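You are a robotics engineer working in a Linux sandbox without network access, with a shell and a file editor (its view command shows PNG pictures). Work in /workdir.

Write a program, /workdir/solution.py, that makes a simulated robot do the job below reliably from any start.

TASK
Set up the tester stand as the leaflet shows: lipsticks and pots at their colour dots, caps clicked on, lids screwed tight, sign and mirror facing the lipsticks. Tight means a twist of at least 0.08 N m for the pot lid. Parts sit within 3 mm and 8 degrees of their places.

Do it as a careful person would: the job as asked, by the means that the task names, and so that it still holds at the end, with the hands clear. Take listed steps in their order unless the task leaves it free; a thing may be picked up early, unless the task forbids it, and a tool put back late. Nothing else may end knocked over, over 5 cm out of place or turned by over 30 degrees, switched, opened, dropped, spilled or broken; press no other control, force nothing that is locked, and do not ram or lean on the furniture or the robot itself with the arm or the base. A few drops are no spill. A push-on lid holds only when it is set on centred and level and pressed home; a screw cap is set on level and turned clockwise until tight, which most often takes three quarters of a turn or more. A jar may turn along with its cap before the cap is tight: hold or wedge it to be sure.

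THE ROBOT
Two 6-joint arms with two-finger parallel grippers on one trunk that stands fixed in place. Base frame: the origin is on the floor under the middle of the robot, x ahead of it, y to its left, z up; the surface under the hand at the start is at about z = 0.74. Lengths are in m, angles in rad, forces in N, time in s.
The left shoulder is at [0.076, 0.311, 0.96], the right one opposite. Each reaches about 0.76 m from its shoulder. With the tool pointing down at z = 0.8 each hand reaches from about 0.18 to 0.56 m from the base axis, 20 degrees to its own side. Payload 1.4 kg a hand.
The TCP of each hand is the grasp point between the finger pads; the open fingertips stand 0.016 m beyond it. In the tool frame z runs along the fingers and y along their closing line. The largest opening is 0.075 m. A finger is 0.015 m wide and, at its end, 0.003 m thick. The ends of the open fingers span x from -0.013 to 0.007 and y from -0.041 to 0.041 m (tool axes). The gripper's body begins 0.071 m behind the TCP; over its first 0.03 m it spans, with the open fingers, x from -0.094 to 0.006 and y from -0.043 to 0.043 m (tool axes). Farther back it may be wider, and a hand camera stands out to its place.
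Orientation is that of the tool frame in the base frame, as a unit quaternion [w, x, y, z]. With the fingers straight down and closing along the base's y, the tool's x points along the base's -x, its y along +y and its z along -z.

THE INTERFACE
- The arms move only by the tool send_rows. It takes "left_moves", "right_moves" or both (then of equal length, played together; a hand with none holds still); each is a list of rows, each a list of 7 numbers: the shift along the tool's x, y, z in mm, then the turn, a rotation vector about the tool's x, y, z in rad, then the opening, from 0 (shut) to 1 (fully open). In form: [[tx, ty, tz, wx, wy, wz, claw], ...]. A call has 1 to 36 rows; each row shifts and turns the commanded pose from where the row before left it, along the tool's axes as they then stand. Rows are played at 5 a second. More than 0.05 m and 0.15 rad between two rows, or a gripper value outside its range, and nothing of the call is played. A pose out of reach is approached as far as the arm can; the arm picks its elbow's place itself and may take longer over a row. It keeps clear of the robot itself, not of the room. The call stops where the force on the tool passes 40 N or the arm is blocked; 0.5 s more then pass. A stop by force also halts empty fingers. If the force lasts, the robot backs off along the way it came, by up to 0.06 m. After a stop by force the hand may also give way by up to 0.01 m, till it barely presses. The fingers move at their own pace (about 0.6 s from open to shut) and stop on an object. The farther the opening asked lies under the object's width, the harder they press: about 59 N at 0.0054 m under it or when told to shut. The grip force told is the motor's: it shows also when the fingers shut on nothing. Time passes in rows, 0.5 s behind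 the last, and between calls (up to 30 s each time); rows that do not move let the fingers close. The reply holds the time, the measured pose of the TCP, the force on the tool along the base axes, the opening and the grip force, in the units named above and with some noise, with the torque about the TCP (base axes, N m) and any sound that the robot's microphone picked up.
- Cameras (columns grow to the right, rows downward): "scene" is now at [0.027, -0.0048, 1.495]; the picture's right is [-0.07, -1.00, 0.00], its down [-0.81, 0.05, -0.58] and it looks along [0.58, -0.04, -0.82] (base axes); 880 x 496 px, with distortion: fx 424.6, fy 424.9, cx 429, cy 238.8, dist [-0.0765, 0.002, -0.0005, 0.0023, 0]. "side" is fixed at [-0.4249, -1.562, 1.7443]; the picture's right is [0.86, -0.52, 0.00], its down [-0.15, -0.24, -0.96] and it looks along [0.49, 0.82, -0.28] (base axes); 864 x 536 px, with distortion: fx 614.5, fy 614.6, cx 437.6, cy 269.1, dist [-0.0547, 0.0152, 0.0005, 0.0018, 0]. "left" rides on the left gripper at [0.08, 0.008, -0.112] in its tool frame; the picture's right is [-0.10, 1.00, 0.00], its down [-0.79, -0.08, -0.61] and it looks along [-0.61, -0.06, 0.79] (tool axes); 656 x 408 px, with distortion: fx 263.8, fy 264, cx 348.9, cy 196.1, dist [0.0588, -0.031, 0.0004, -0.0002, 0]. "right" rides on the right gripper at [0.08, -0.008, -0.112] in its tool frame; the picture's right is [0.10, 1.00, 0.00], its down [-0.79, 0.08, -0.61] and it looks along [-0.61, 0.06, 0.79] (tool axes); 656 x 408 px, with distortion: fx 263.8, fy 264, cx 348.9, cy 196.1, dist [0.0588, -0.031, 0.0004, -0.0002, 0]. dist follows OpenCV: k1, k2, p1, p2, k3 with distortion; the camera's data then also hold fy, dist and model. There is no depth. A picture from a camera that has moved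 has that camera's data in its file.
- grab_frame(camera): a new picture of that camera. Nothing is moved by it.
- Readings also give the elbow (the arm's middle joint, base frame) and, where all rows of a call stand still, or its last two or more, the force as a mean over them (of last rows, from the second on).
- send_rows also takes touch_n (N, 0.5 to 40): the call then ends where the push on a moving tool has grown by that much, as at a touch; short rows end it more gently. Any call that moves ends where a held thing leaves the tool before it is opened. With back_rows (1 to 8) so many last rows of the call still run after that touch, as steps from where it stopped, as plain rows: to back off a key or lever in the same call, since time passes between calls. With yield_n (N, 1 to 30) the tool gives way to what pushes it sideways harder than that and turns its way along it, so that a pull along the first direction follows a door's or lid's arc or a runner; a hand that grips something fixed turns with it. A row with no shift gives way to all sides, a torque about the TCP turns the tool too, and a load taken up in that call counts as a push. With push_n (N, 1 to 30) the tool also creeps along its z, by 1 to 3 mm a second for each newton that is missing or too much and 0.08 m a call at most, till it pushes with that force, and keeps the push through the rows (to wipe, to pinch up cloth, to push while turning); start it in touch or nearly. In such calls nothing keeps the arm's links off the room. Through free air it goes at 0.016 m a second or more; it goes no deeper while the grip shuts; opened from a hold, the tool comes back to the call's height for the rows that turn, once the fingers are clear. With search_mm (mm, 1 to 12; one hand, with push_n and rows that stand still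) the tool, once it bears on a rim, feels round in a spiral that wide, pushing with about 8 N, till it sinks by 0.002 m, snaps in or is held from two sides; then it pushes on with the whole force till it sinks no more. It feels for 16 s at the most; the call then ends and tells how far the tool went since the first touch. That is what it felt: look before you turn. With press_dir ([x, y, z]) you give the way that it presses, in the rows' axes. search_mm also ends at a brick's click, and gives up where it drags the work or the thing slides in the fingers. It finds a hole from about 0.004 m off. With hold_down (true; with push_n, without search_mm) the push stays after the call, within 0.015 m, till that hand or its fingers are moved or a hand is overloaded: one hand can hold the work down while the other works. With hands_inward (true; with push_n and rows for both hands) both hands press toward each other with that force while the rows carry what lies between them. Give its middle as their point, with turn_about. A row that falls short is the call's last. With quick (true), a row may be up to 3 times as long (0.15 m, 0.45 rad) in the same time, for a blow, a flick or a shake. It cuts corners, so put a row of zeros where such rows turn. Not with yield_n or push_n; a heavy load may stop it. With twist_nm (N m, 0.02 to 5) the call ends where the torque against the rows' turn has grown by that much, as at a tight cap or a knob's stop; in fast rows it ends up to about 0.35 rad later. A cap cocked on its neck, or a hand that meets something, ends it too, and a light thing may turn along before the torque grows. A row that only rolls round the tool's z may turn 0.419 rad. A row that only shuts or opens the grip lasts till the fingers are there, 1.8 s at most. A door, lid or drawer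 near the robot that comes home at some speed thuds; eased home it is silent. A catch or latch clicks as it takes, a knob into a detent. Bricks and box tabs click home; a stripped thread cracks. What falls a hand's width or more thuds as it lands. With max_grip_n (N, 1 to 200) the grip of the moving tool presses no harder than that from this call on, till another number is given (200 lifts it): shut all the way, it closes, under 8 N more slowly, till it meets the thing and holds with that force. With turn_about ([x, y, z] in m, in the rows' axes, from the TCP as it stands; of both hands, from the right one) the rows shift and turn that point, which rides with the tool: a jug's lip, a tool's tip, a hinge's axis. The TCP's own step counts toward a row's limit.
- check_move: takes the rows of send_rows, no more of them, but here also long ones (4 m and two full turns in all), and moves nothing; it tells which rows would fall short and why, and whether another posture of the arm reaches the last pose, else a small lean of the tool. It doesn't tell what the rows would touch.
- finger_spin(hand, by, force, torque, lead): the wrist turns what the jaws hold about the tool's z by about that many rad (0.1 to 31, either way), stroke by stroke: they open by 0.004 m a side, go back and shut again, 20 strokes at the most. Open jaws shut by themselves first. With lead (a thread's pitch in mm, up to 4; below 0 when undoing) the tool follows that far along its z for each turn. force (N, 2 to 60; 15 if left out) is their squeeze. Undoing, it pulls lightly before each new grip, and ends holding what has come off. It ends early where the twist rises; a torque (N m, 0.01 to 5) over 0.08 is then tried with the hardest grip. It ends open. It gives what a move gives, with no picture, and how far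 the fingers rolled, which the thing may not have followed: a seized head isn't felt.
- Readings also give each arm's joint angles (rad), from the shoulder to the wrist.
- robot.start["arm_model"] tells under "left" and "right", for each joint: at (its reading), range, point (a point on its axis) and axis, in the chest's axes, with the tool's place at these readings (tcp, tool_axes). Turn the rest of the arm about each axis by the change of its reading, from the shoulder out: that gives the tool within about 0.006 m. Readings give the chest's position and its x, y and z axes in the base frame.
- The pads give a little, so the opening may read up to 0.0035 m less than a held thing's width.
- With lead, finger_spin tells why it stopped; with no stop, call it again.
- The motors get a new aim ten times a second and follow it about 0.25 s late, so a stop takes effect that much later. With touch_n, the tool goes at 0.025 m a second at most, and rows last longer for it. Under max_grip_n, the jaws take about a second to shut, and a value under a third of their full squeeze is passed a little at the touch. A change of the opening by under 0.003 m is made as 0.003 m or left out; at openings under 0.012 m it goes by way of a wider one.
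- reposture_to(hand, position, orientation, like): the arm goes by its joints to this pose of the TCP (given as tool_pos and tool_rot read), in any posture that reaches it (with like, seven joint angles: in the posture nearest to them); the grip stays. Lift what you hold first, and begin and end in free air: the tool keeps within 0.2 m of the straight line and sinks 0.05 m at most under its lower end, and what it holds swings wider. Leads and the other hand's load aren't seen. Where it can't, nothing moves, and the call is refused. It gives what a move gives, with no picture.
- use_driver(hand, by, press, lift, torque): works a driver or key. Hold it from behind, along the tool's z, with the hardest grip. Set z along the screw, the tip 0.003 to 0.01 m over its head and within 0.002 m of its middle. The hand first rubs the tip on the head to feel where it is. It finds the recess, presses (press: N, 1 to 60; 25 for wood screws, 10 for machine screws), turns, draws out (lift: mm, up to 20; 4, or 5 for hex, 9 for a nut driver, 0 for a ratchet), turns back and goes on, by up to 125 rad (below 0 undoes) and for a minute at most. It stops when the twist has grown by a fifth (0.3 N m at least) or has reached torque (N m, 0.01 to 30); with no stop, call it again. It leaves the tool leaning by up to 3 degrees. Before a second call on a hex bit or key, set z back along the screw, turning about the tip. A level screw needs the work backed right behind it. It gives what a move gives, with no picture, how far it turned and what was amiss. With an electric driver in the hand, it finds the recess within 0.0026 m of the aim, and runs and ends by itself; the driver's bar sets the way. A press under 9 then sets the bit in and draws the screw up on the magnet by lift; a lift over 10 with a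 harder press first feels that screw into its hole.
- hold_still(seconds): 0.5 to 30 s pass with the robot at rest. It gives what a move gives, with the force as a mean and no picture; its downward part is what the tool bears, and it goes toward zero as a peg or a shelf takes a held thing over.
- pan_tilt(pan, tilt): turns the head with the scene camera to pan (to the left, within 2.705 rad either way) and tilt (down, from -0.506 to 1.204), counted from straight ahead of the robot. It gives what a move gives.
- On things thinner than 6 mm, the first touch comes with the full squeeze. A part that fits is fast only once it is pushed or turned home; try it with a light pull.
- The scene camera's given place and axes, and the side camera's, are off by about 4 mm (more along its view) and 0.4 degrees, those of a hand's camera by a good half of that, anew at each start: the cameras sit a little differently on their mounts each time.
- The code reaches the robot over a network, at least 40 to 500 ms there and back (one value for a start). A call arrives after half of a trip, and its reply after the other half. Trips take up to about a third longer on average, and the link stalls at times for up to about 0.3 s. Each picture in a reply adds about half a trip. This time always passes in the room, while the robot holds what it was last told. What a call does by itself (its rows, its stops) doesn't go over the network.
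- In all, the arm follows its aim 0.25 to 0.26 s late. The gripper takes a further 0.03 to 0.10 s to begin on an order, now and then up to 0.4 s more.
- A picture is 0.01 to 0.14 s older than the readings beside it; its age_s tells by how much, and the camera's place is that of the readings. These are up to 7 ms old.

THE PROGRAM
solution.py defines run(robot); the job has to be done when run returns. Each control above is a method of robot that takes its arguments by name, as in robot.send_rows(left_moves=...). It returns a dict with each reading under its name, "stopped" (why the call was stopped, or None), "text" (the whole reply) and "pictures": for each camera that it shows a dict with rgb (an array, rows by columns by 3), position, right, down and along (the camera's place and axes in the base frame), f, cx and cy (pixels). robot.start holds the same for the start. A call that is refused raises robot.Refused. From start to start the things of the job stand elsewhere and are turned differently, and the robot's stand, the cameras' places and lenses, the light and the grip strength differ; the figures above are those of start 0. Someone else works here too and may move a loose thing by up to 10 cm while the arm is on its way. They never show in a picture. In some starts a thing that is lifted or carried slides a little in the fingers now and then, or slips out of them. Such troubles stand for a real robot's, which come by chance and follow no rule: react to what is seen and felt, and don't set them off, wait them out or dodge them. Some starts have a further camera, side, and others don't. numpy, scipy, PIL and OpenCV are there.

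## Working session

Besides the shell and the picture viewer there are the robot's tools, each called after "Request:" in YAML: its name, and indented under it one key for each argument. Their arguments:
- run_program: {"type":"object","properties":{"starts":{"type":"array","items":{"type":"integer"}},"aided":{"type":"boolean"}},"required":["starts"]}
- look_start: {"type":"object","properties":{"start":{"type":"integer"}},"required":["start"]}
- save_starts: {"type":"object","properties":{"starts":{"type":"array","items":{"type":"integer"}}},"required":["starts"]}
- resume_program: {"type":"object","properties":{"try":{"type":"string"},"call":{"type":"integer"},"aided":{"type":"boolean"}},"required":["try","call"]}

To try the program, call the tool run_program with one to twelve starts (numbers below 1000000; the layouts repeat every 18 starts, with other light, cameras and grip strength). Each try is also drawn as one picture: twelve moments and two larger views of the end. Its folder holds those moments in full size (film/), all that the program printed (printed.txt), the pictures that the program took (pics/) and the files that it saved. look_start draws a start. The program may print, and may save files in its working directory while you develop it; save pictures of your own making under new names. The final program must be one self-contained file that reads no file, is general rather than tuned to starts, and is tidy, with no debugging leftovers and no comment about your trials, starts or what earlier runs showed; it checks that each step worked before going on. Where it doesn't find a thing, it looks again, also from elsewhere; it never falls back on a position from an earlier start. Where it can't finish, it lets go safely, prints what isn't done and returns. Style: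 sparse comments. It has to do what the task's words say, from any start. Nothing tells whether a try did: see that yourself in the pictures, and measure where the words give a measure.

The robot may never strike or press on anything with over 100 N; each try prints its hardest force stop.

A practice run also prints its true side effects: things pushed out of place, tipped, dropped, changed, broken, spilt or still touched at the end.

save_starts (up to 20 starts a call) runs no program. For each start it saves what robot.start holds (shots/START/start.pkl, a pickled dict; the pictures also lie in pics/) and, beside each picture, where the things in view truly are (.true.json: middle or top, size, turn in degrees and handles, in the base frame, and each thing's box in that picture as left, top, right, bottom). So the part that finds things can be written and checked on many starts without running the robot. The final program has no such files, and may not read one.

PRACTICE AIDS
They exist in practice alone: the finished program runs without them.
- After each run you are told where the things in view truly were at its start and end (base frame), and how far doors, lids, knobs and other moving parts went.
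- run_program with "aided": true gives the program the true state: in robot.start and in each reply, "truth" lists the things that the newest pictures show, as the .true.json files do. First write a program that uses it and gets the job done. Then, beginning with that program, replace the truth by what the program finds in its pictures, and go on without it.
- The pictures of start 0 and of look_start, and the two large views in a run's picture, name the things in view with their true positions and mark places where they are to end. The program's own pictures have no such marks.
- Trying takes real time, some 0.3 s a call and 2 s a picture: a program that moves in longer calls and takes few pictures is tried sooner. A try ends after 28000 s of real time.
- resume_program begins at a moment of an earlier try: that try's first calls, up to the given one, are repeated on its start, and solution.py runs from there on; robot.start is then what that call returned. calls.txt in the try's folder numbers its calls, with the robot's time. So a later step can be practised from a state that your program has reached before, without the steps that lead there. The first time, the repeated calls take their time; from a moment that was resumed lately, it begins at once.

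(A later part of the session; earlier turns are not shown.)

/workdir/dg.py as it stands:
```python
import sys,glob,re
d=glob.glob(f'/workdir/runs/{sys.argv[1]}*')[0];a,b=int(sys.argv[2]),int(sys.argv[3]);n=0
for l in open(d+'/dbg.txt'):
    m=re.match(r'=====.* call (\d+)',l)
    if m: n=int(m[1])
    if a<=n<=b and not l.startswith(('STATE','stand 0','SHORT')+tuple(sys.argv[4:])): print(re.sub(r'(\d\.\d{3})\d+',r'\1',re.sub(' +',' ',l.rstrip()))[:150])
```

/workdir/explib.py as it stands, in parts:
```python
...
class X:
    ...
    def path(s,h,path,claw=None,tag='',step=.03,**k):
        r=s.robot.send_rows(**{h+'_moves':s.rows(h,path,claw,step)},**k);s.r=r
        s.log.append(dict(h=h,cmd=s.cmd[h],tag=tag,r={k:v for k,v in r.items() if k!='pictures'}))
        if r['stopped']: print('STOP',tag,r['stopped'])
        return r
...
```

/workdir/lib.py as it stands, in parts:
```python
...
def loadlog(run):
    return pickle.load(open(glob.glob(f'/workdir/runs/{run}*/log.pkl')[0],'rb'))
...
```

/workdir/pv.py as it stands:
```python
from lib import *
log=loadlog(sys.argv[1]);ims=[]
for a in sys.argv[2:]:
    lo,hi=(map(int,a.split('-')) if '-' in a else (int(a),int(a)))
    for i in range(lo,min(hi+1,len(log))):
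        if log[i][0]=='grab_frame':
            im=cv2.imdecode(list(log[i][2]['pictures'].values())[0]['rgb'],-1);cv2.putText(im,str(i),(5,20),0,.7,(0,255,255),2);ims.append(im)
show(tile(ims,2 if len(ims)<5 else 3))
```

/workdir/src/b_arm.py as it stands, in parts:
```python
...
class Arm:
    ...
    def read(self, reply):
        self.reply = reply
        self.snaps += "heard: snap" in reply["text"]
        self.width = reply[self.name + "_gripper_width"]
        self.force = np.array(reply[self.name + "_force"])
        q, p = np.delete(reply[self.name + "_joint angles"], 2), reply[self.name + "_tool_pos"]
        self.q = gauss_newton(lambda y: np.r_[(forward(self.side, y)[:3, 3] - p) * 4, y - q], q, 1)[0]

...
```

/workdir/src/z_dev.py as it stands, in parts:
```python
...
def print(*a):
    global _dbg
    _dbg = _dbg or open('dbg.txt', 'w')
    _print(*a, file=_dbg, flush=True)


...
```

View /workdir/v/a.png

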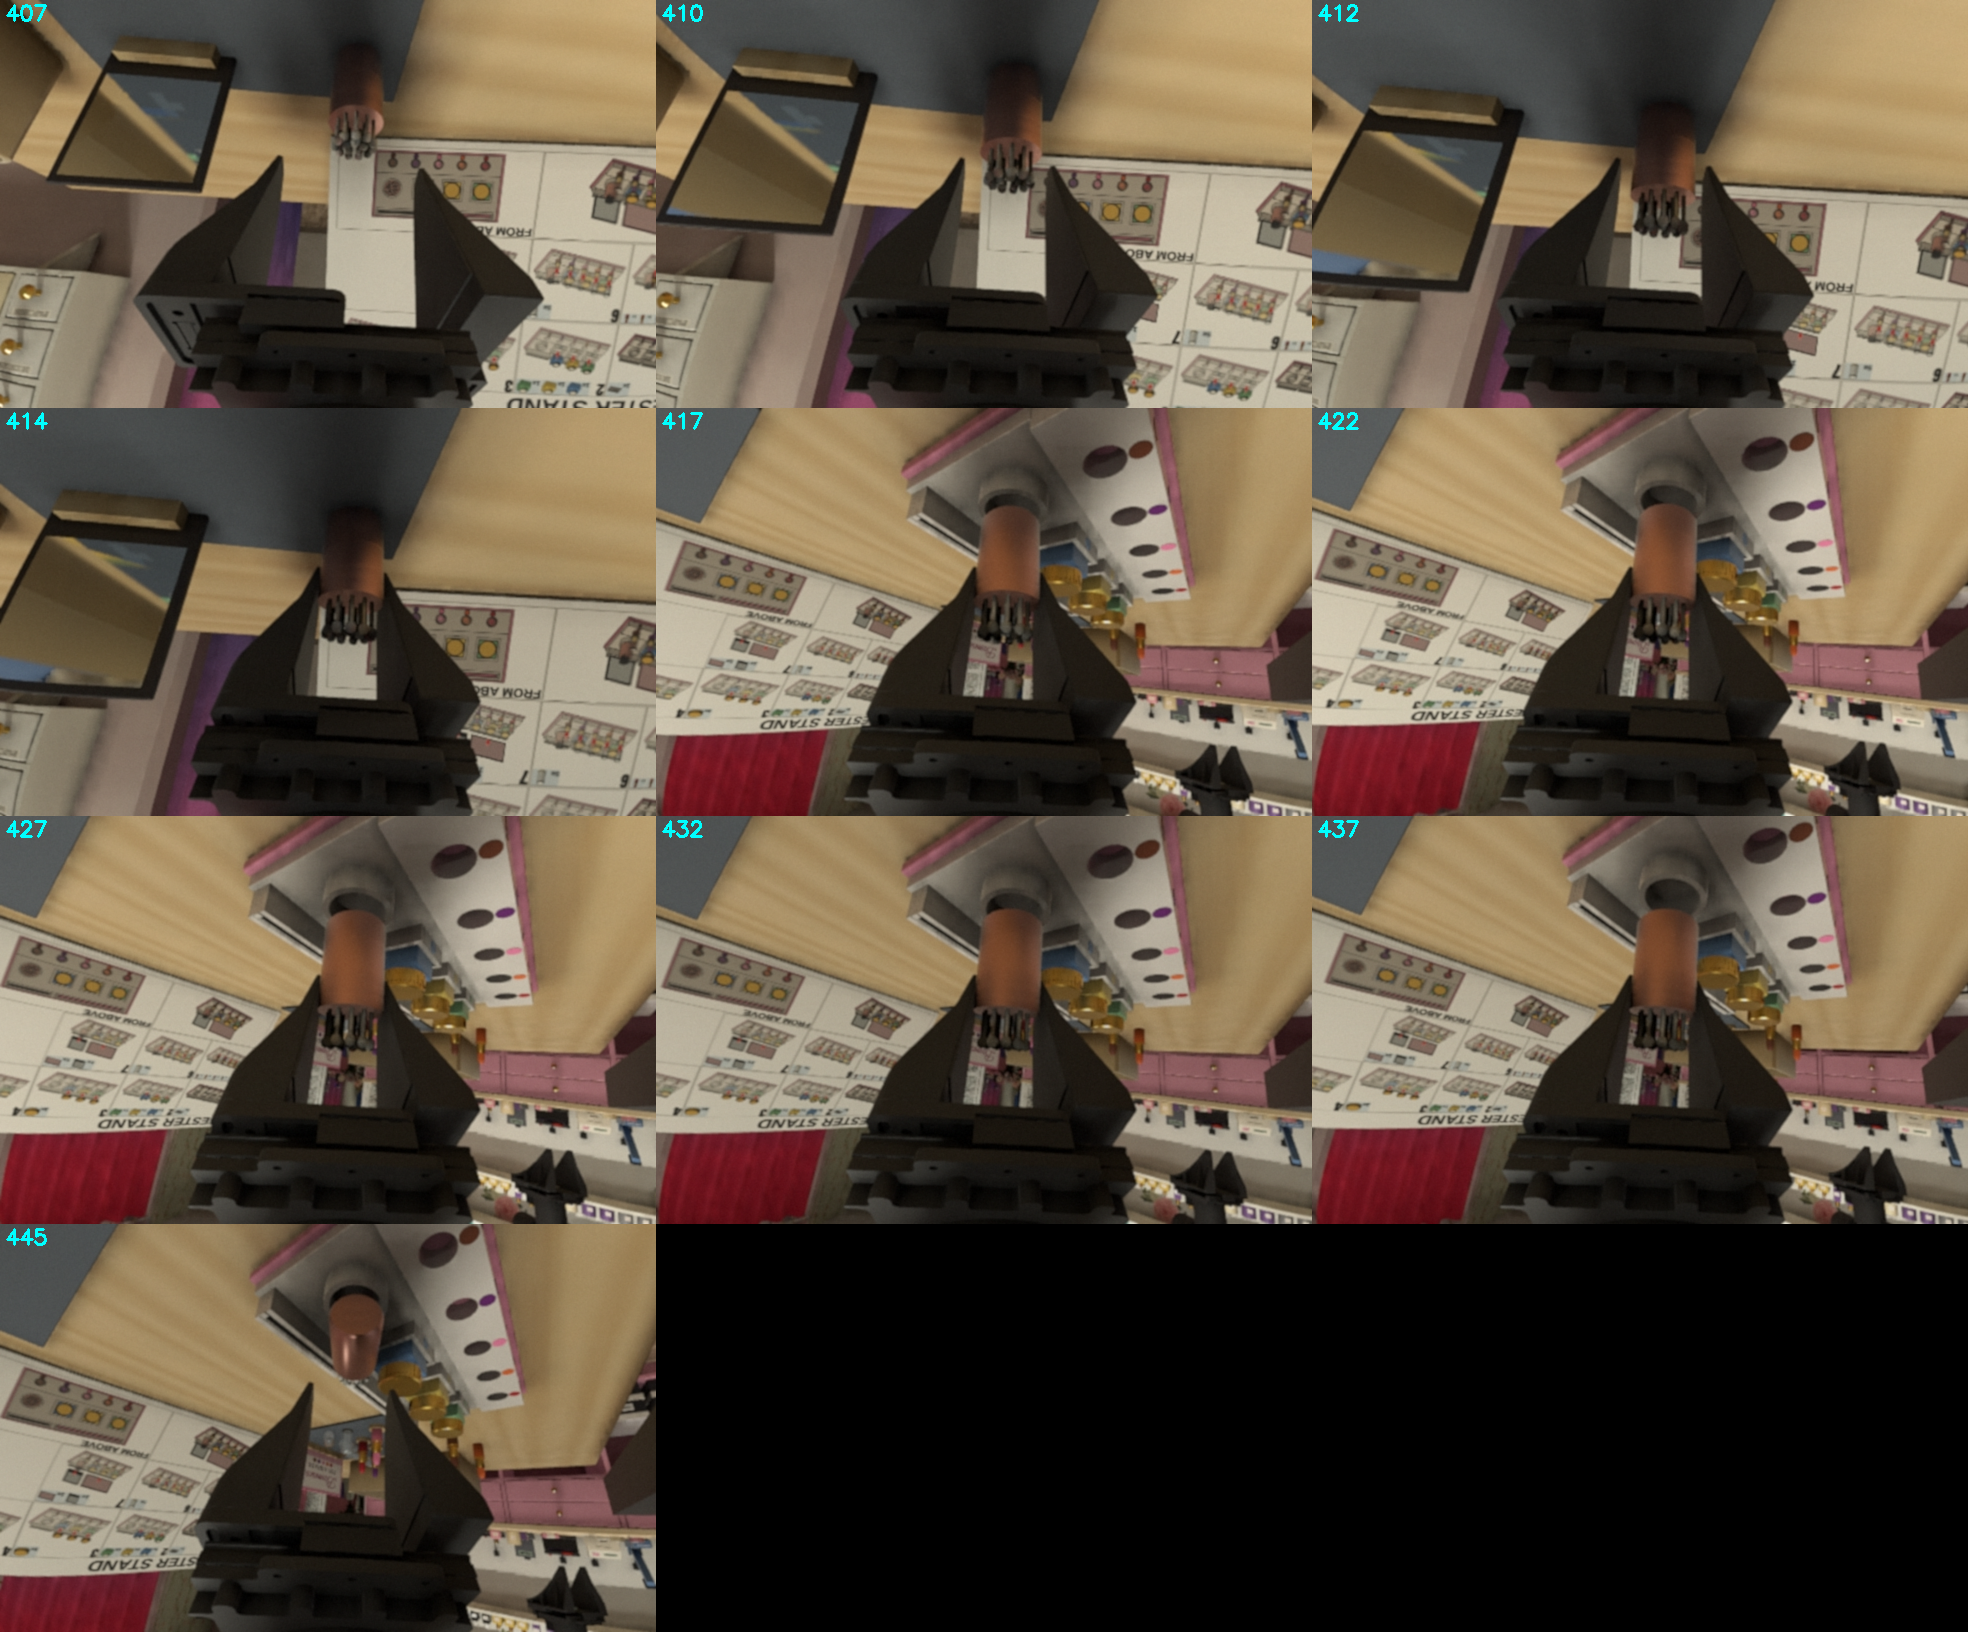

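```bash
cd /workdir && cat fl.py; cat lib.py; python fl.py 041_start18 410 412 414 417 432 445
```

```text
from lib import *
# fl.py RUN call... : the last fit before each call
F=loadfits(sys.argv[1]);ims=[]
for a in sys.argv[2:]:
    x=[x for x in F if x['call']<=int(a)][-1]
    ims.append(overlay(fitview(x),x['shape'],[x['T']],1.5,90,f"{x['call']} {x['who']}"))
show(tile(ims,5))
import glob,pickle,time,sys,os,json
for _f in sorted(glob.glob('/workdir/src/[a-y]_*.py')): exec(compile(open(_f).read(),_f,'exec'))
np.set_printoptions(precision=4,suppress=True,linewidth=170)
def show(im,name='v/a.png'): cv2.imwrite('/workdir/'+name,im[...,::-1])
def start(s): return pickle.load(open(f'/workdir/shots/{s}/start.pkl','rb'))
class FakeStart:
    def __init__(s,st): s.start=st
def dots(im,uv,z,col=(0,255,0),r=1):
    for u in uv.reshape(-1,2): cv2.circle(im,tuple(int(a) for a in ((u+.5)*z-.5).round()),r,col,-1)
def zoom(im,z): return cv2.resize(im,None,fx=z,fy=z,interpolation=cv2.INTER_CUBIC)
def tile(ims,cols):
    H=max(i.shape[0] for i in ims);W=max(i.shape[1] for i in ims)
    ims=[cv2.copyMakeBorder(i,0,H-i.shape[0],0,W-i.shape[1],0) for i in ims]
    while len(ims)%cols: ims.append(ims[0]*0)
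    return np.vstack([np.hstack(ims[i:i+cols]) for i in range(0,len(ims),cols)])
def loadlog(run):
    return pickle.load(open(glob.glob(f'/workdir/runs/{run}*/log.pkl')[0],'rb'))
def unpack(r):
    r=dict(r);r['pictures']={c:{**p,'rgb':cv2.imdecode(p['rgb'],-1)} for c,p in r['pictures'].items()};return r
def commands(log,state=None):
    """yields index, hand, list of commanded joints per row, reading after"""
    cmd={};arms={h:Arm(FakeStart(log[0][2]),h) for h in ('left','right')}
    if state: cmd={h:forward(arms[h].side,v['command']) for h,v in pickle.load(open(state,'rb'))['arms'].items()}
    for i,(name,k,r) in enumerate(log):
        if name=='reposture_to':
            cmd[k['hand']]=frame(k['position'],Rotation.from_quat(np.roll(k['orientation'],-1)).as_matrix());arms[k['hand']].read(r)
        if name=='send_rows':
            h='left' if 'left_moves' in k else 'right';a=arms[h];qs=[backward(a.side,cmd[h])];q0=a.q
            for row in k[h+'_moves']:
                cmd[h]=cmd[h]@twist(np.array(row[:6])*[1e-3,1e-3,1e-3,1,1,1]);qs.append(backward(a.side,cmd[h]))
            a.read(r);yield i,h,np.array(qs),q0,a.q,r
def loadviews(s=None):
    out=[]
    for d in pickle.load(open('/workdir/views.pkl','rb')):
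        if s is not None and d['s']!=s: continue
        w=View.__new__(View);w.__dict__.update(d);w.rgb=cv2.imdecode(d['png'],-1);w.free=cv2.imdecode(d['free'],-1);del w.png;out.append(w)
    return out
def things(s): return json.load(open(f'/workdir/shots/{s}/pics/000_scene.true.json'))['things']
def truepose(t,h=None):
    h=h or t['size'][2];R=rot(np.radians(t['yaw'])*EZ)@rot(np.radians(t['tilt'])*EY)
    return frame(np.array(t['centre'])-R[:,2]*h/2,R)
def sceneview(s):
    """scene view with its pose corrected on the true boxes"""
    v=View(start(s)['pictures']['scene']);P=[];U=[]
    for t in things(s):
        if 'box' in t and t['tilt']==0 and t['name'] in('tester lipstick','cream pot','swab cup','tester mirror','tester sign','tester stand'):
            C=np.array(list(itertools.product((-.5,.5),repeat=3)))*t['size']@rot(np.radians(t['yaw'])*EZ).T+t['centre'];P.append(C);b=t['box'];U.append([(b[0]+b[2])/2,(b[1]+b[3])/2])
    P=np.array(P);T0=v.T.copy()
    def res(x):
        v.T=T0@twist(x);u=v.project(P);return np.r_[((u.min(1)+u.max(1))/2-U).ravel(),x/([.012]*3+[.014]*3)]
    x,_=gauss_newton(res,np.zeros(6),3);res(x);return v
def loadsurvey(s):
    d=pickle.load(open(glob.glob(f'/workdir/runs/0[01][09]_start{s}/survey.pkl')[0],'rb'));out=[]
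    for x in d['views']:
        w=View.__new__(View);w.__dict__.update(x);w.rgb=cv2.imdecode(x['png'],-1);w.free=cv2.imdecode(x['free'],-1);del w.png;out.append(w)
    d['views']=out
    try: X=pickle.load(open('/workdir/recal.pkl','rb'))
    except OSError: return d
    for h,vs in (('left',out[1:7]),('right',out[7:])):
        a=Arm(FakeStart(_st0()),h);a.tune(X[s,h])
        for v in vs: v.tool=a.model(v.q,v.drag);v.T=v.tool@a.mount
    return d
@functools.cache
def _st0(): return {k:v for k,v in start(0).items() if k!='pictures'}
class Replay:
    """serves a recorded log again; calls must come in the same order"""
    class Refused(Exception): pass
    def __init__(s,log): s.log=log;s.i=0;s.start=unpack(log[0][2]);s.truth=None
    def __getattr__(s,name):
        def call(**k):
            if name=='reposture_to' and s.log[min(s.i+1,len(s.log)-1)][0]!=name: raise s.Refused('not in the log')
            s.i+=1
            while s.i<len(s.log) and s.log[s.i][0]=='reposture_to'!=name: s.i+=1
            if s.i>=len(s.log) or s.log[s.i][0]!=name: raise EOFError((s.i,name))
            r=unpack(s.log[s.i][2]);s.truth=r.get('truth',s.truth);return r
        return call
def handviews(log):
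    """hand views of a log with joints and drag"""
    arms={h:Arm(FakeStart(log[0][2]),h) for h in ('left','right')};st={}
    for i,h,qs,q0,q1,r in commands(log): st[i]=(h,qs[-1],r)
    for i,(name,k,r) in enumerate(log):
        if i in st: a=arms[st[i][0]];a.read(r);a.command=st[i][1]
        if name=='grab_frame' and k['camera'] in arms:
            a=arms[k['camera']];a.robot=type('R',(),{'grab_frame':lambda s,camera,r=r:unpack(r)})();yield i,a
def loadfits(run):
    d=glob.glob(f'/workdir/runs/{run}*')[0];log=pickle.load(open(d+'/log.pkl','rb'));out=[]
    with open(d+'/fits.pkl','rb') as f:
        while True:
            try: x=pickle.load(f)
            except EOFError: break
            i=x['call']
            while not(log[i][0]=='grab_frame'): i-=1
            x['pic']=list(log[i][2]['pictures'].values())[0]['rgb'];x['shape']=[k for k in KINDS if k.name==x['name']][0].shape;out.append(x)
    return out
def fitview(x):
    v=View.__new__(View);v.__dict__.update(x['view']);v.rgb=balanced(cv2.imdecode(x['pic'],-1));v.free=cv2.imdecode(x['free'],-1);return v
def overlay(v,shape,Ts,z=3,half=60,label='',at=None):
    c=v.project(apply(Ts[-1],shape.middle)) if at is None else at;x0,y0=(np.clip(c,half,np.array(v.rgb.shape[1::-1])-half)-half).astype(int)
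    im=zoom(v.rgb[y0:y0+2*half,x0:x0+2*half],z)
    for T,col in zip(Ts[::-1],((0,255,0),(255,0,255))):
        e=shape.outline(apply(inv(T),v.T[:3,3]))[0];P=apply(T,e[:,:3]);P=P[v.sees(P)] if len(P) else P
        dots(im,v.project(P)-(x0,y0),z,col,1)
    cv2.putText(im,label,(3,14),0,.5,(0,255,255),1);return im

def stateof(run):
    l=open(glob.glob(f'/workdir/runs/{run}*/dbg.txt')[0]).readline().split()
    return l[1] if l[0]=='LOADED' else None
```

View /workdir/v/a.png

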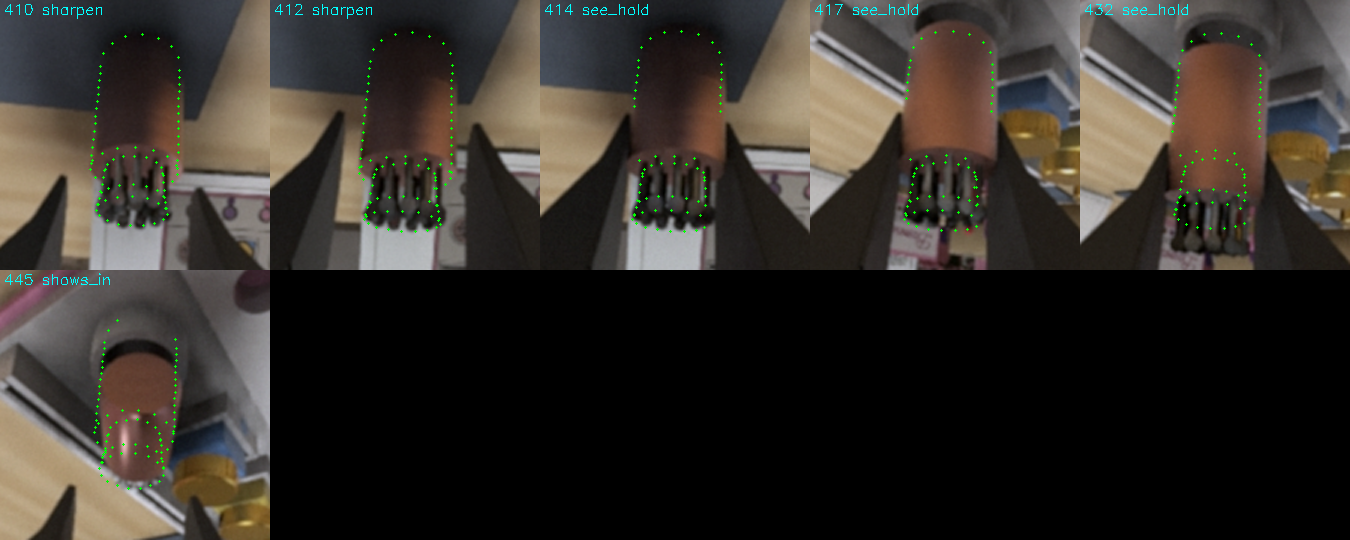

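```bash
cd /workdir && python dg.py 041_start35 82 200 | cut -c1-150 | head -80; python pv.py 041_start35 92 98 114 119 121 124 129 178 
```

```text
===== blue pot right call 82 179.5
spot 1 blue pot 0.56 0.56 [ 0. -1. 0.]
take blue pot 0.61 True lean 0.0 skew 0.0 0.05 0.023
sharpen 0.49 1.0 [-0.037 0.623 0.210]
sharpen 0.45 1.0 [0.577 0.072 0.031]
miss [0.4 0. 0.1 2.6 5.9 4.9]
width 0.035 30.0
hold 0.37 [-2.6 0. -0.1 0.1 0.9 -0.1]
STOPPED 94 stopped in row 7 (right hand): the held thing left the tool; the commanded pose is now the measured one
SETBACK in fit: the arm was stopped on its way: stopped in row 7 (right hand): the held thing left the tool; the commanded pose is now the measured on
SETBACK the arm was stopped on its way: stopped in row 7 (right hand): the held thing left the tool; the commanded pose is now the measured one call 9
found mirror 0.52 [ 0.652 -0.327 0.796 ] [0. 0. 1.]
found green pot 0.64 [ 0.473 -0.352 0.763] [0. 0. 1.]
found yellow pot 0.55 [ 0.473 -0.21 0.763] [0. 0. 1.]
found blue pot 0.33 [ 0.365 -0.247 0.757] [0. 0. 1.]
found swab cup 0.52 [ 0.723 -0.232 0.756] [ 1. -0.05 0. ]
found lid 0.64 [ 0.529 -0.219 0.752] [0. 0. 1.]
found lid 0.62 [ 0.589 -0.364 0.752] [0. 0. 1.]
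found lid 0.61 [ 0.526 -0.289 0.752] [0. 0. 1.]
===== blue pot right call 111 239.7
spot 1 blue pot 0.27 0.27 [4. 4. 0.]
spot 3 blue pot 0.25 0.26 [ 9. -2. 0.]
take blue pot 0.69 True lean 0.0 skew 0.0 0.05 0.023
sharpen 0.31 1.0 [1.268 0.440 0.026]
sharpen 0.24 1.0 [-4.066 3.721 -0.034 ]
miss [ 0. 5.7 0. 1.3 2.9 27.9]
sharpen 0.31 1.0 [0.431 1.279 0.124]
sharpen 0.31 0.93 [-0.848 -0.153 -0.048]
miss [ 0.2 2.3 0.3 -1.8 1.6 2. ]
width 0.035 29.7
hold 0.26 [ 1.1 -0. 0. -0. 0. -0. ]
hold 0.25 [-1.2 -0. -0.1 0. -0.1 -0. ]
 touch [1.7 2.7 4.1] [ 97. -100. -1.] [-1.4 -1.3 5.3] 0.035
 shoved [-10.3 -10.6 1.6] [ 47. -56. -5.] [ 0.5 1.2 10.3] 0.035
RETRY
hold 0.23 [-0.4 -0. -0. -0. -0.3 0. ]
 touch [1.9 2.8 3.7] [ 98. -101. -1.] [1.1 0.2 5.1] 0.035
 shoved [-21.2 -21.2 0.3] [ 4. -18. -9.] [-0.3 -0.4 8.9] 0.035
RETRY
hold 0.25 [ 1.6 -0. 0. -0. 0.4 -0.1]
 touch [ 4.3 3.9 -1.1] [101. -99. -4.] [-0.4 0.8 1.9] 0.035
 shoved [ 3.6 4.1 -4.7] [100. -94. 8.] [-1.4 -0.7 4.3] 0.035
 end [ 3.4 3.9 -4.4] [ 21. -14. 2.] [-3.3 -4.4 5.6] 0.035
RETRY
hold 0.24 [-1.4 0.1 0. 0. -0.1 0.1]
 touch [2.7 1.6 3.3] [ 92. -103. -2.] [2. 2.6 7.7] 0.035
 shoved [-21.9 -24.9 -0.4] [ 1. -20. -7.] [-3.2 -2.2 10.9] 0.035
RETRY
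hold 0.25 [ 0.1 -0. -0. -0. -0.1 -0. ]
 touch [2.9 3. 3.5] [ 97. -105. -3.] [-0.2 1. 5.7] 0.035
 shoved [-33.7 -26.6 -7.2] [-8. 31. 3.] [-2.2 -2.8 4.8] 0.035
RETRY
SETBACK in fit: the blue pot does not go in
hold 0.31 [ 2.6 -0. 0.1 -0.1 -0.1 -0. ]
 touch [3.2 1.5 2.2] [ 101. -105. -3.] [-0.4 0. 5. ] 0.035
 shoved [ 0.6 -0. -2.5] [ 93. -93. -5.] [-0.7 0.8 4.1] 0.035
 end [ 0.9 0.3 -8.2] [ 8. -3. 5.] [-4.1 -3.4 3.6] 0.035
RETRY
hold 0.32 [-0.3 -0. -0. -0. 0.2 -0. ]
 touch [1.8 3.5 1.2] [ 98. -100. -1.] [ 0.4 -1.8 5.3] 0.035
 shoved [-0.8 1.3 -3.6] [ 94. -94. 9.] [ 1.1 -0.5 3. ] 0.035
 end [-0.6 1. -9.3] [ 5. -1. 5.] [-4.8 -3.8 2.9] 0.035
seated blue pot 0.36 [-0.5 -0.1 6.3] [0. 0.001]
seated blue pot 0.28 [-0.6 -0.7 8.1] [-0. -0.]
seated blue pot 0.29 [0.1 0.1 7.6] [ 0.001 -0. ]
SETBACK the blue pot is not in its seat call 183
found mirror 0.5 [ 0.653 -0.327 0.796] [0. 0. 1.]
found green pot 0.62 [ 0.473 -0.352 0.763] [0. 0. 1.]
found yellow pot 0.54 [ 0.474 -0.21 0.763] [0. 0. 1.]
found swab cup 0.47 [ 0.725 -0.231 0.756] [1. 0.05 0. ]
found lid 0.54 [ 0.527 -0.289 0.752] [0. 0. 1.]
found lid 0.51 [ 0.531 -0.219 0.752] [0. 0. 1.]
found lid 0.45 [ 0.589 -0.364 0.752] [0. 0. 1.]
seated blue pot 0.0 [0. 0. 0.] [0. 0.]
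seated blue pot 0.27 [0.1 0.2 6.5] [0.001 0. ]
seated blue pot 0.28 [ 0.3 -0.3 8.1] [ 0.001 -0. ]
```

View /workdir/v/a.png

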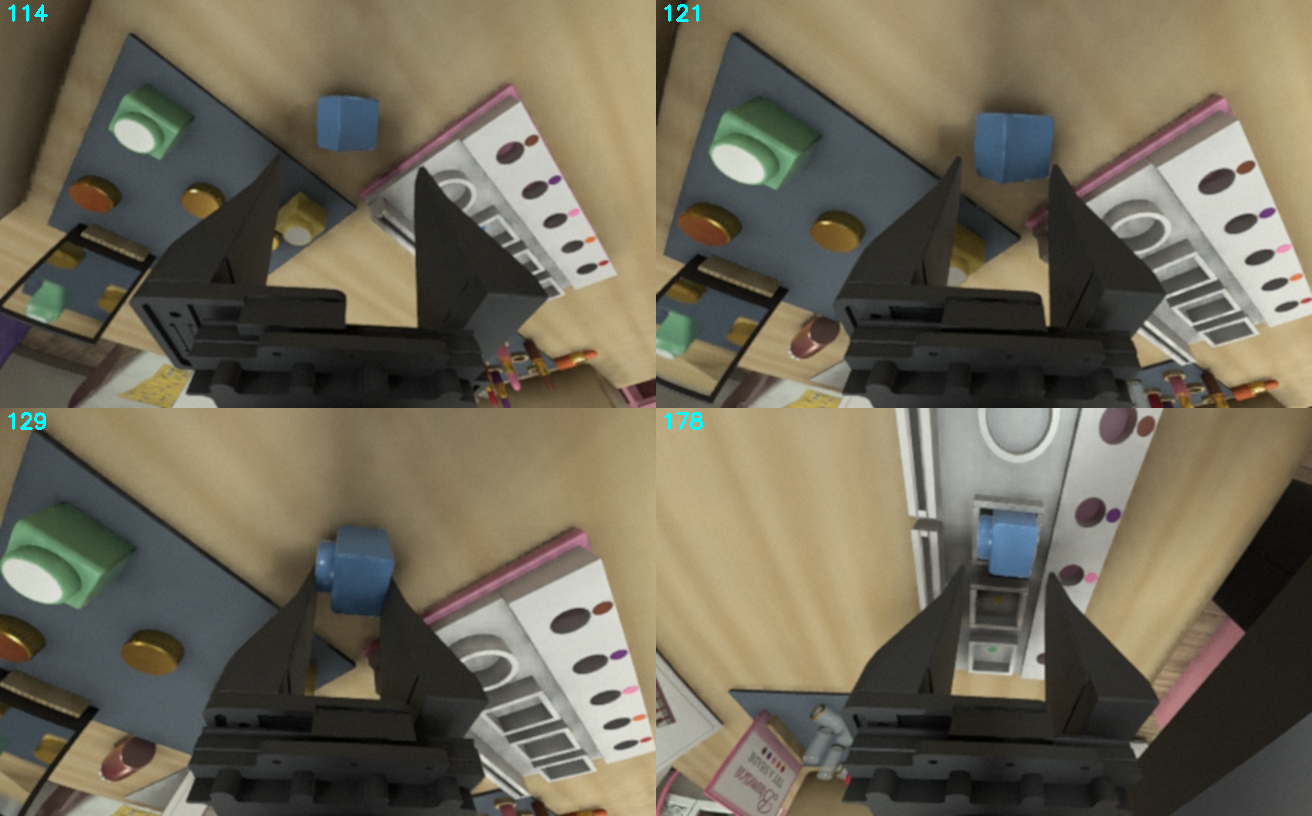

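```bash
cd /workdir && cat > drops.py <<'E'
from lib import *
for d in sorted(glob.glob('runs/0[34][0-9]_*')):
    if not os.path.exists(d+'/dbg.txt') or int(d[5:8])<38: continue
    L=open(d+'/dbg.txt').read().split('\n');cur='stand';n=0
    if not any('left the tool' in l for l in L): continue
    log=loadlog(d[5:])
    for l in L:
        if l.startswith('====='): cur=l[6:]
        if l.startswith('width') or l.startswith('stand grip'): n+=1
        if l.startswith('STOPPED') and 'left the tool' in l:
            i=int(l.split()[1]);r=log[i][2];h='left' if 'left_moves' in log[i][1] else 'right'
            print(d[5:],'grasp',n,cur,'|',l[8:32],'t',r['clock'],'pos',r[h+'_tool_pos'],'w',r[h+'_gripper_width'],[x for x in r['text'].split('\n') if 'heard' in x])
E
python drops.py; grep -c "" runs/041_start35/dbg.txt; grep -h "SLID" runs/04[01]*/dbg.txt | wc -l; for r in runs/04[01]*; do echo $r $(grep -h "SLID" $r/dbg.txt | awk '{printf "%s(%s/%s,%s/%s,%s) ",$2,$4,$5,$6,$7,$8}' | cut -c1-400); done
```

```text
040_start11 grasp 8 swab cup right call 383 755.8 | 401 stopped in row 28 (r t 810.1 pos [0.3068, -0.1878, 0.7863] w 0.0 []
040_start11 grasp 14 red lipstick left call 694 1354.3 | 741 stopped in row 26 (l t 1449.0 pos [0.3273, 0.1458, 0.8467] w 0.0002 []
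040_start11 grasp 20 red lipstick left call 889 1734.2 | 904 stopped in row 4 (le t 1753.8 pos [0.3156, 0.3234, 0.7764] w 0.0 []
040_start8 grasp 7 lid right call 365 673.1 | 377 stopped in row 19 (r t 693.7 pos [0.3516, -0.4056, 0.7754] w 0.0156 []
040_start8 grasp 21 pink lipstick left call 985 1796.7 | 997 stopped in row 7 (le t 1818.9 pos [0.3035, 0.3062, 0.8937] w 0.0 []
041_start32 grasp 1 stand | 62 stopped in row 12 (ri t 130.2 pos [0.3405, -0.1473, 0.7977] w 0.0 []
041_start32 grasp 13 swab cup right call 461 862.5 | 474 stopped in row 1 (ri t 880.3 pos [0.3439, -0.3559, 0.7888] w 0.0099 []
041_start35 grasp 2 blue pot right call 82 179.5 | 94 stopped in row 7 (rig t 197.5 pos [0.4264, -0.1426, 0.841] w 0.0 []
041_start35 grasp 7 lid right call 370 726.4 | 399 stopped in row 17 (r t 796.9 pos [0.3648, 0.0749, 0.8391] w 0.0 []
041_start35 grasp 28 orange lipstick left call 2063 4806.8 | 2081 stopped in row 5 (l t 4832.1 pos [0.3453, 0.2553, 0.8863] w 0.0 []
2074
20
runs/040_start10
runs/040_start11 0.005(0.3435770631042617/0.28421486499497217,0.2830852661613726/0.3210113463520112,False) 0.004(0.40899617100969143/0.32869082181149123,0.28563894722072236/0.3840489932293166,True) -0.004(0.3846986908827402/0.3441090631375764,0.3348360853890361/0.3794278877379046,True)
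runs/040_start3 0.014(0.3755758369670195/0.27767528189382246,0.29126339940463797/0.34113004319385815,False)
runs/040_start5 0.004(0.36800766015476316/0.3016751597336276,0.1912513201950246/0.3355739221135648,False)
runs/040_start8 -0.005(0.3595409784161807/0.2056271337445674,0.22132250264363043/0.18474954067198604,False)
runs/040_start9
runs/041_start18 0.012(0.28336677681558037/0.23679837001722776,0.22755858515596936/0.26147185364677955,True) 0.005(0.42888726217221695/0.3185355380697643,0.22222336600403492/0.351938390586114,False)
runs/041_start19 0.004(0.378926234032521/0.3387107515847811,0.38809350194102543/0.41394265236393096,False)
runs/041_start20
runs/041_start30 -0.005(0.4992868211691459/0.40845409739633376,0.30434357907327175/0.28644293699746287,False)
runs/041_start31
runs/041_start32
runs/041_start33
runs/041_start34 0.009000000000000001(0.28903363780975344/0.24357152293499254,0.18113095130920412/0.2256672429321404,False)
runs/041_start35 0.006(0.41890992512778635/0.3249705765334026,0.30559927594094055/0.402120118500084,True) -0.005(0.3369380389490435/0.21712073897289977,0.3172329363002571/0.4336765049315028,True) 0.009000000000000001(0.4632552087764104/0.32173275359984366,0.22031035382000366/0.4572467746917141,False) 0.006(0.4847639780195933/0.31009481596177624,0.2775978061887953/0.45560267596090986,False) 0.007(0.4085819619664315
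```

```bash
cd /workdir && python dg.py 041_start35 221 440 found spot sharpen | cut -c1-150 | head -90; python pv.py 041_start35 383-390 398-440 >/dev/null; python - <<'E'
import cv2
im=cv2.imread('/workdir/v/a.png');print(im.shape);cv2.imwrite('/workdir/v/a.png',cv2.resize(im,None,fx=.75,fy=.75,interpolation=cv2.INTER_AREA))
E
```

```text
===== green pot right call 221 440.7
take green pot 0.65 True lean 0.0 skew 0.0 0.05 0.023
miss [ 1. -0.2 -0.5 -0.1 9.2 -2.7]
width 0.035 29.5
hold 0.39 [-3. 0. -0.1 0.1 1.3 -0. ]
hold 0.41 [ 1.9 -0.1 0.2 0. -2.7 -0.2]
 touch [0.9 1.1 0.5] [ 93. -102. 6.] [-0.9 -1.5 3.9] 0.035
 shoved [-1.4 0.3 -5.2] [ 89. -89. -5.] [1.3 0.3 1.9] 0.035
 end [ -1. 0.1 -12.1] [5. 2. 6.] [-5.7 -6.2 0.8] 0.035
seated green pot 0.52 [ 0.2 -1.2 -2.5] [ 0.001 -0.003]
SETBACK no blue pot is in sight and in reach call 242
seated blue pot 0.0 [0. 0. 0.] [0. 0.]
seated blue pot 0.32 [-0.7 0.1 6.7] [-0.001 -0.001]
seated blue pot 0.27 [ 0.5 -0.2 8.4] [ 0. -0.]
SETBACK no blue pot is in sight and in reach call 278
===== mirror right call 278 539.0
take mirror 2.26 True lean 0.0 skew 0.349 0.025 0.087
miss [ 0.1 0.4 0.7 -2.2 3.3 4.3]
pinch 0.005 [-0.012 -0.000 0.003] [9.1 0.6 1.5]
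drawn [-0.015 -0.000 0.029] 0.003 [ 0. -0.6 -3.1]
width 0.003 51.1
held plate 0.85
plate 1.0 [ 0.4 0.2 -0. 3.6 11.8 3.8]
 hover [0.3 2.4 7.2] [ 138. -216. -3.] [ 4.4 5. -0.4] 0.003
 touch [ 1.4 4.7 -7.4] [ 142. -219. 3.] [ 0.3 -0.5 3.9] 0.003
 shoved [ 1.4 5.5 -6.9] [ 149. -222. 2.] [ 7.2 5.2 -0.7] 0.003
 shoved [ 0.7 7.6 -9.1] [ 154. -115. 6.] [-4.8 -3.3 -0.8] 0.003
 shoved [ -0.1 6.4 -11.4] [152. -10. 2.] [-5.2 -4.7 -1. ] 0.003
 shoved [ 0.2 5.3 -11.1] [149. -5. 1.] [-6.2 -5. -2. ] 0.003
 end [ 1.2 -3.3 -11.6] [138. -10. -2.] [ 5.2 5.5 -0.2] 0.003
 end [ -0.4 -5.2 -14.4] [62. -1. -0.] [-5.5 -5.7 -2.2] 0.003
 end [ -0.4 -4.7 -15.8] [-14. 1. -1.] [-5.7 -6. -1.6] 0.003
 home [ 0.7 -1.2 -21.2] [-4. -1. -4.] [1.9 1.9 5.9] 0.003
seated mirror 0.65
seated blue pot 0.0 [0. 0. 0.] [0. 0.]
seated blue pot 0.33 [0.2 0.1 6.3] [-0. -0.]
seated blue pot 0.28 [ 0. -0.2 5.8] [ 0. -0.]
===== lid right call 370 726.4
take lid 0.22 True lean 0.0 skew 0.0 0.049 0.01
miss [ 2. 0.1 1.3 0.9 3.7 -5. ]
width 0.034 19.8
hold 0.3 [-1.9 -0. -0. -0. 0. 0. ]
hold 0.54 [-0.5 0. -0.1 -0. -0.6 0. ]
hold 0.5 [-0. -0. 0. 0. 0.2 -0. ]
 hover [1.3 1.7 3.6] [ 3. -4. 1.] [-0.6 0.2 1.3] 0.034
 down [ 1.3 2.5 -1.3] [ 7. -6. -2.] [1.7 1.6 6. ] 0.034
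 turned [16.7 10. 10.6] [ -66. -94. 2693.] [3.3 2.5 3.2] 0.034
RETRY
hold 0.55 [ 0.1 0. -0.1 -0. -0.2 0. ]
hold 0.51 [-0.2 -0. 0.1 -0. 0.2 0. ]
 hover [2.8 1.7 6.7] [ 9. -11. -3.] [1. 1.6 4.2] 0.034
 down [3.2 1.9 2.2] [ 14. -13. -1.] [-0.7 0.7 3.2] 0.034
STOPPED 399 stopped in row 17 (right hand): the held thing left the tool; the commanded pose is now the measured one
SETBACK in fit: the arm was stopped: stopped in row 17 (right hand): the held thing left the tool; the commanded pose is now the measured one
SETBACK the arm was stopped: stopped in row 17 (right hand): the held thing left the tool; the commanded pose is now the measured one call 401
===== lid right call 416 830.5
take lid 0.3 True lean 0.0 skew 0.0 0.049 0.01
miss [ 2.8 -1. -1.5 -0.8 -3.3 -5.2]
miss [ 0.1 1.8 -1.8 -13.7 -4.8 -2.6]
width 0.033 19.7
hold 0.48 [ 0.1 -0. 0. 0. -0. 0. ]
hold 0.49 [ 0.5 0. -0. -0. -0.2 -0. ]
hold 0.46 [ 0.1 0. -0. -0. 0.1 -0. ]
 hover [ 9.5 1.8 11.8] [ 9. -37. -7.] [1.2 3.4 8.9] 0.033
 down [ 8.6 2.3 10.9] [ 9. -37. -4.] [ 1.1 2. 11.7] 0.033
 turned [40.3 16.6 11. ] [-143. -171. 2672.] [11.2 6.1 2.2] 0.033
RETRY
SLID 0.006 0.0 0.418 0.324 0.305 0.402 True
NOTE slide taken
hold 0.46 [-0.6 0. -0.1 -0. -0.1 -0. ]
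hold 0.43 [-0. -0. 0. 0. 0. 0.]
 hover [ 4.1 1.4 10.5] [ 2. -25. 1.] [0. 0. 5.3] 0.033
 down [5.2 2. 6.6] [ 10. -31. -6.] [-0.8 0.9 8.5] 0.033
 turned [38.5 12.5 13.9] [-140. -157. 2675.] [10. 3.7 3.8] 0.033
RETRY
hold 0.54 [ 0.3 0. -0. -0. 0.1 -0. ]
hold 0.5 [-0.1 -0. 0. 0. 0. 0. ]
 hover [-1.6 -3.3 11.4] [-11. -0. 3.] [-1.8 -0.9 7.9] 0.033
 down [-1.4 -1.3 6.7] [ 4. 3. -4.] [-2.9 -1.4 9.7] 0.033
 turned [4. 0.7 7.9] [ -14. -39. 2691.] [5.3 3.6 4.7] 0.033
RETRY
hold 0.53 [-0.1 -0. 0. 0. 0.1 0. ]
hold 0.52 [-0.2 0. -0. -0. 0.1 -0. ]
 hover [-0. -2.1 11. ] [-4. -1. -3.] [-1.1 0.9 9.5] 0.033
 down [-0.4 -0.4 10. ] [ -6. -10. 6.] [ 0.6 2.1 14.3] 0.033
 turned [-1.2 -0.3 8. ] [ 7. -31. 2701.] [2.2 2.2 5.2] 0.033
RETRY
SETBACK in fit: the lid does not find its thread
hold 0.56 [-0. -0. -0.1 -0. -0.4 -0. ]
hold 0.56 [-0.4 -0. 0. 0. -0.1 0. ]
(2976, 2640, 3)
```

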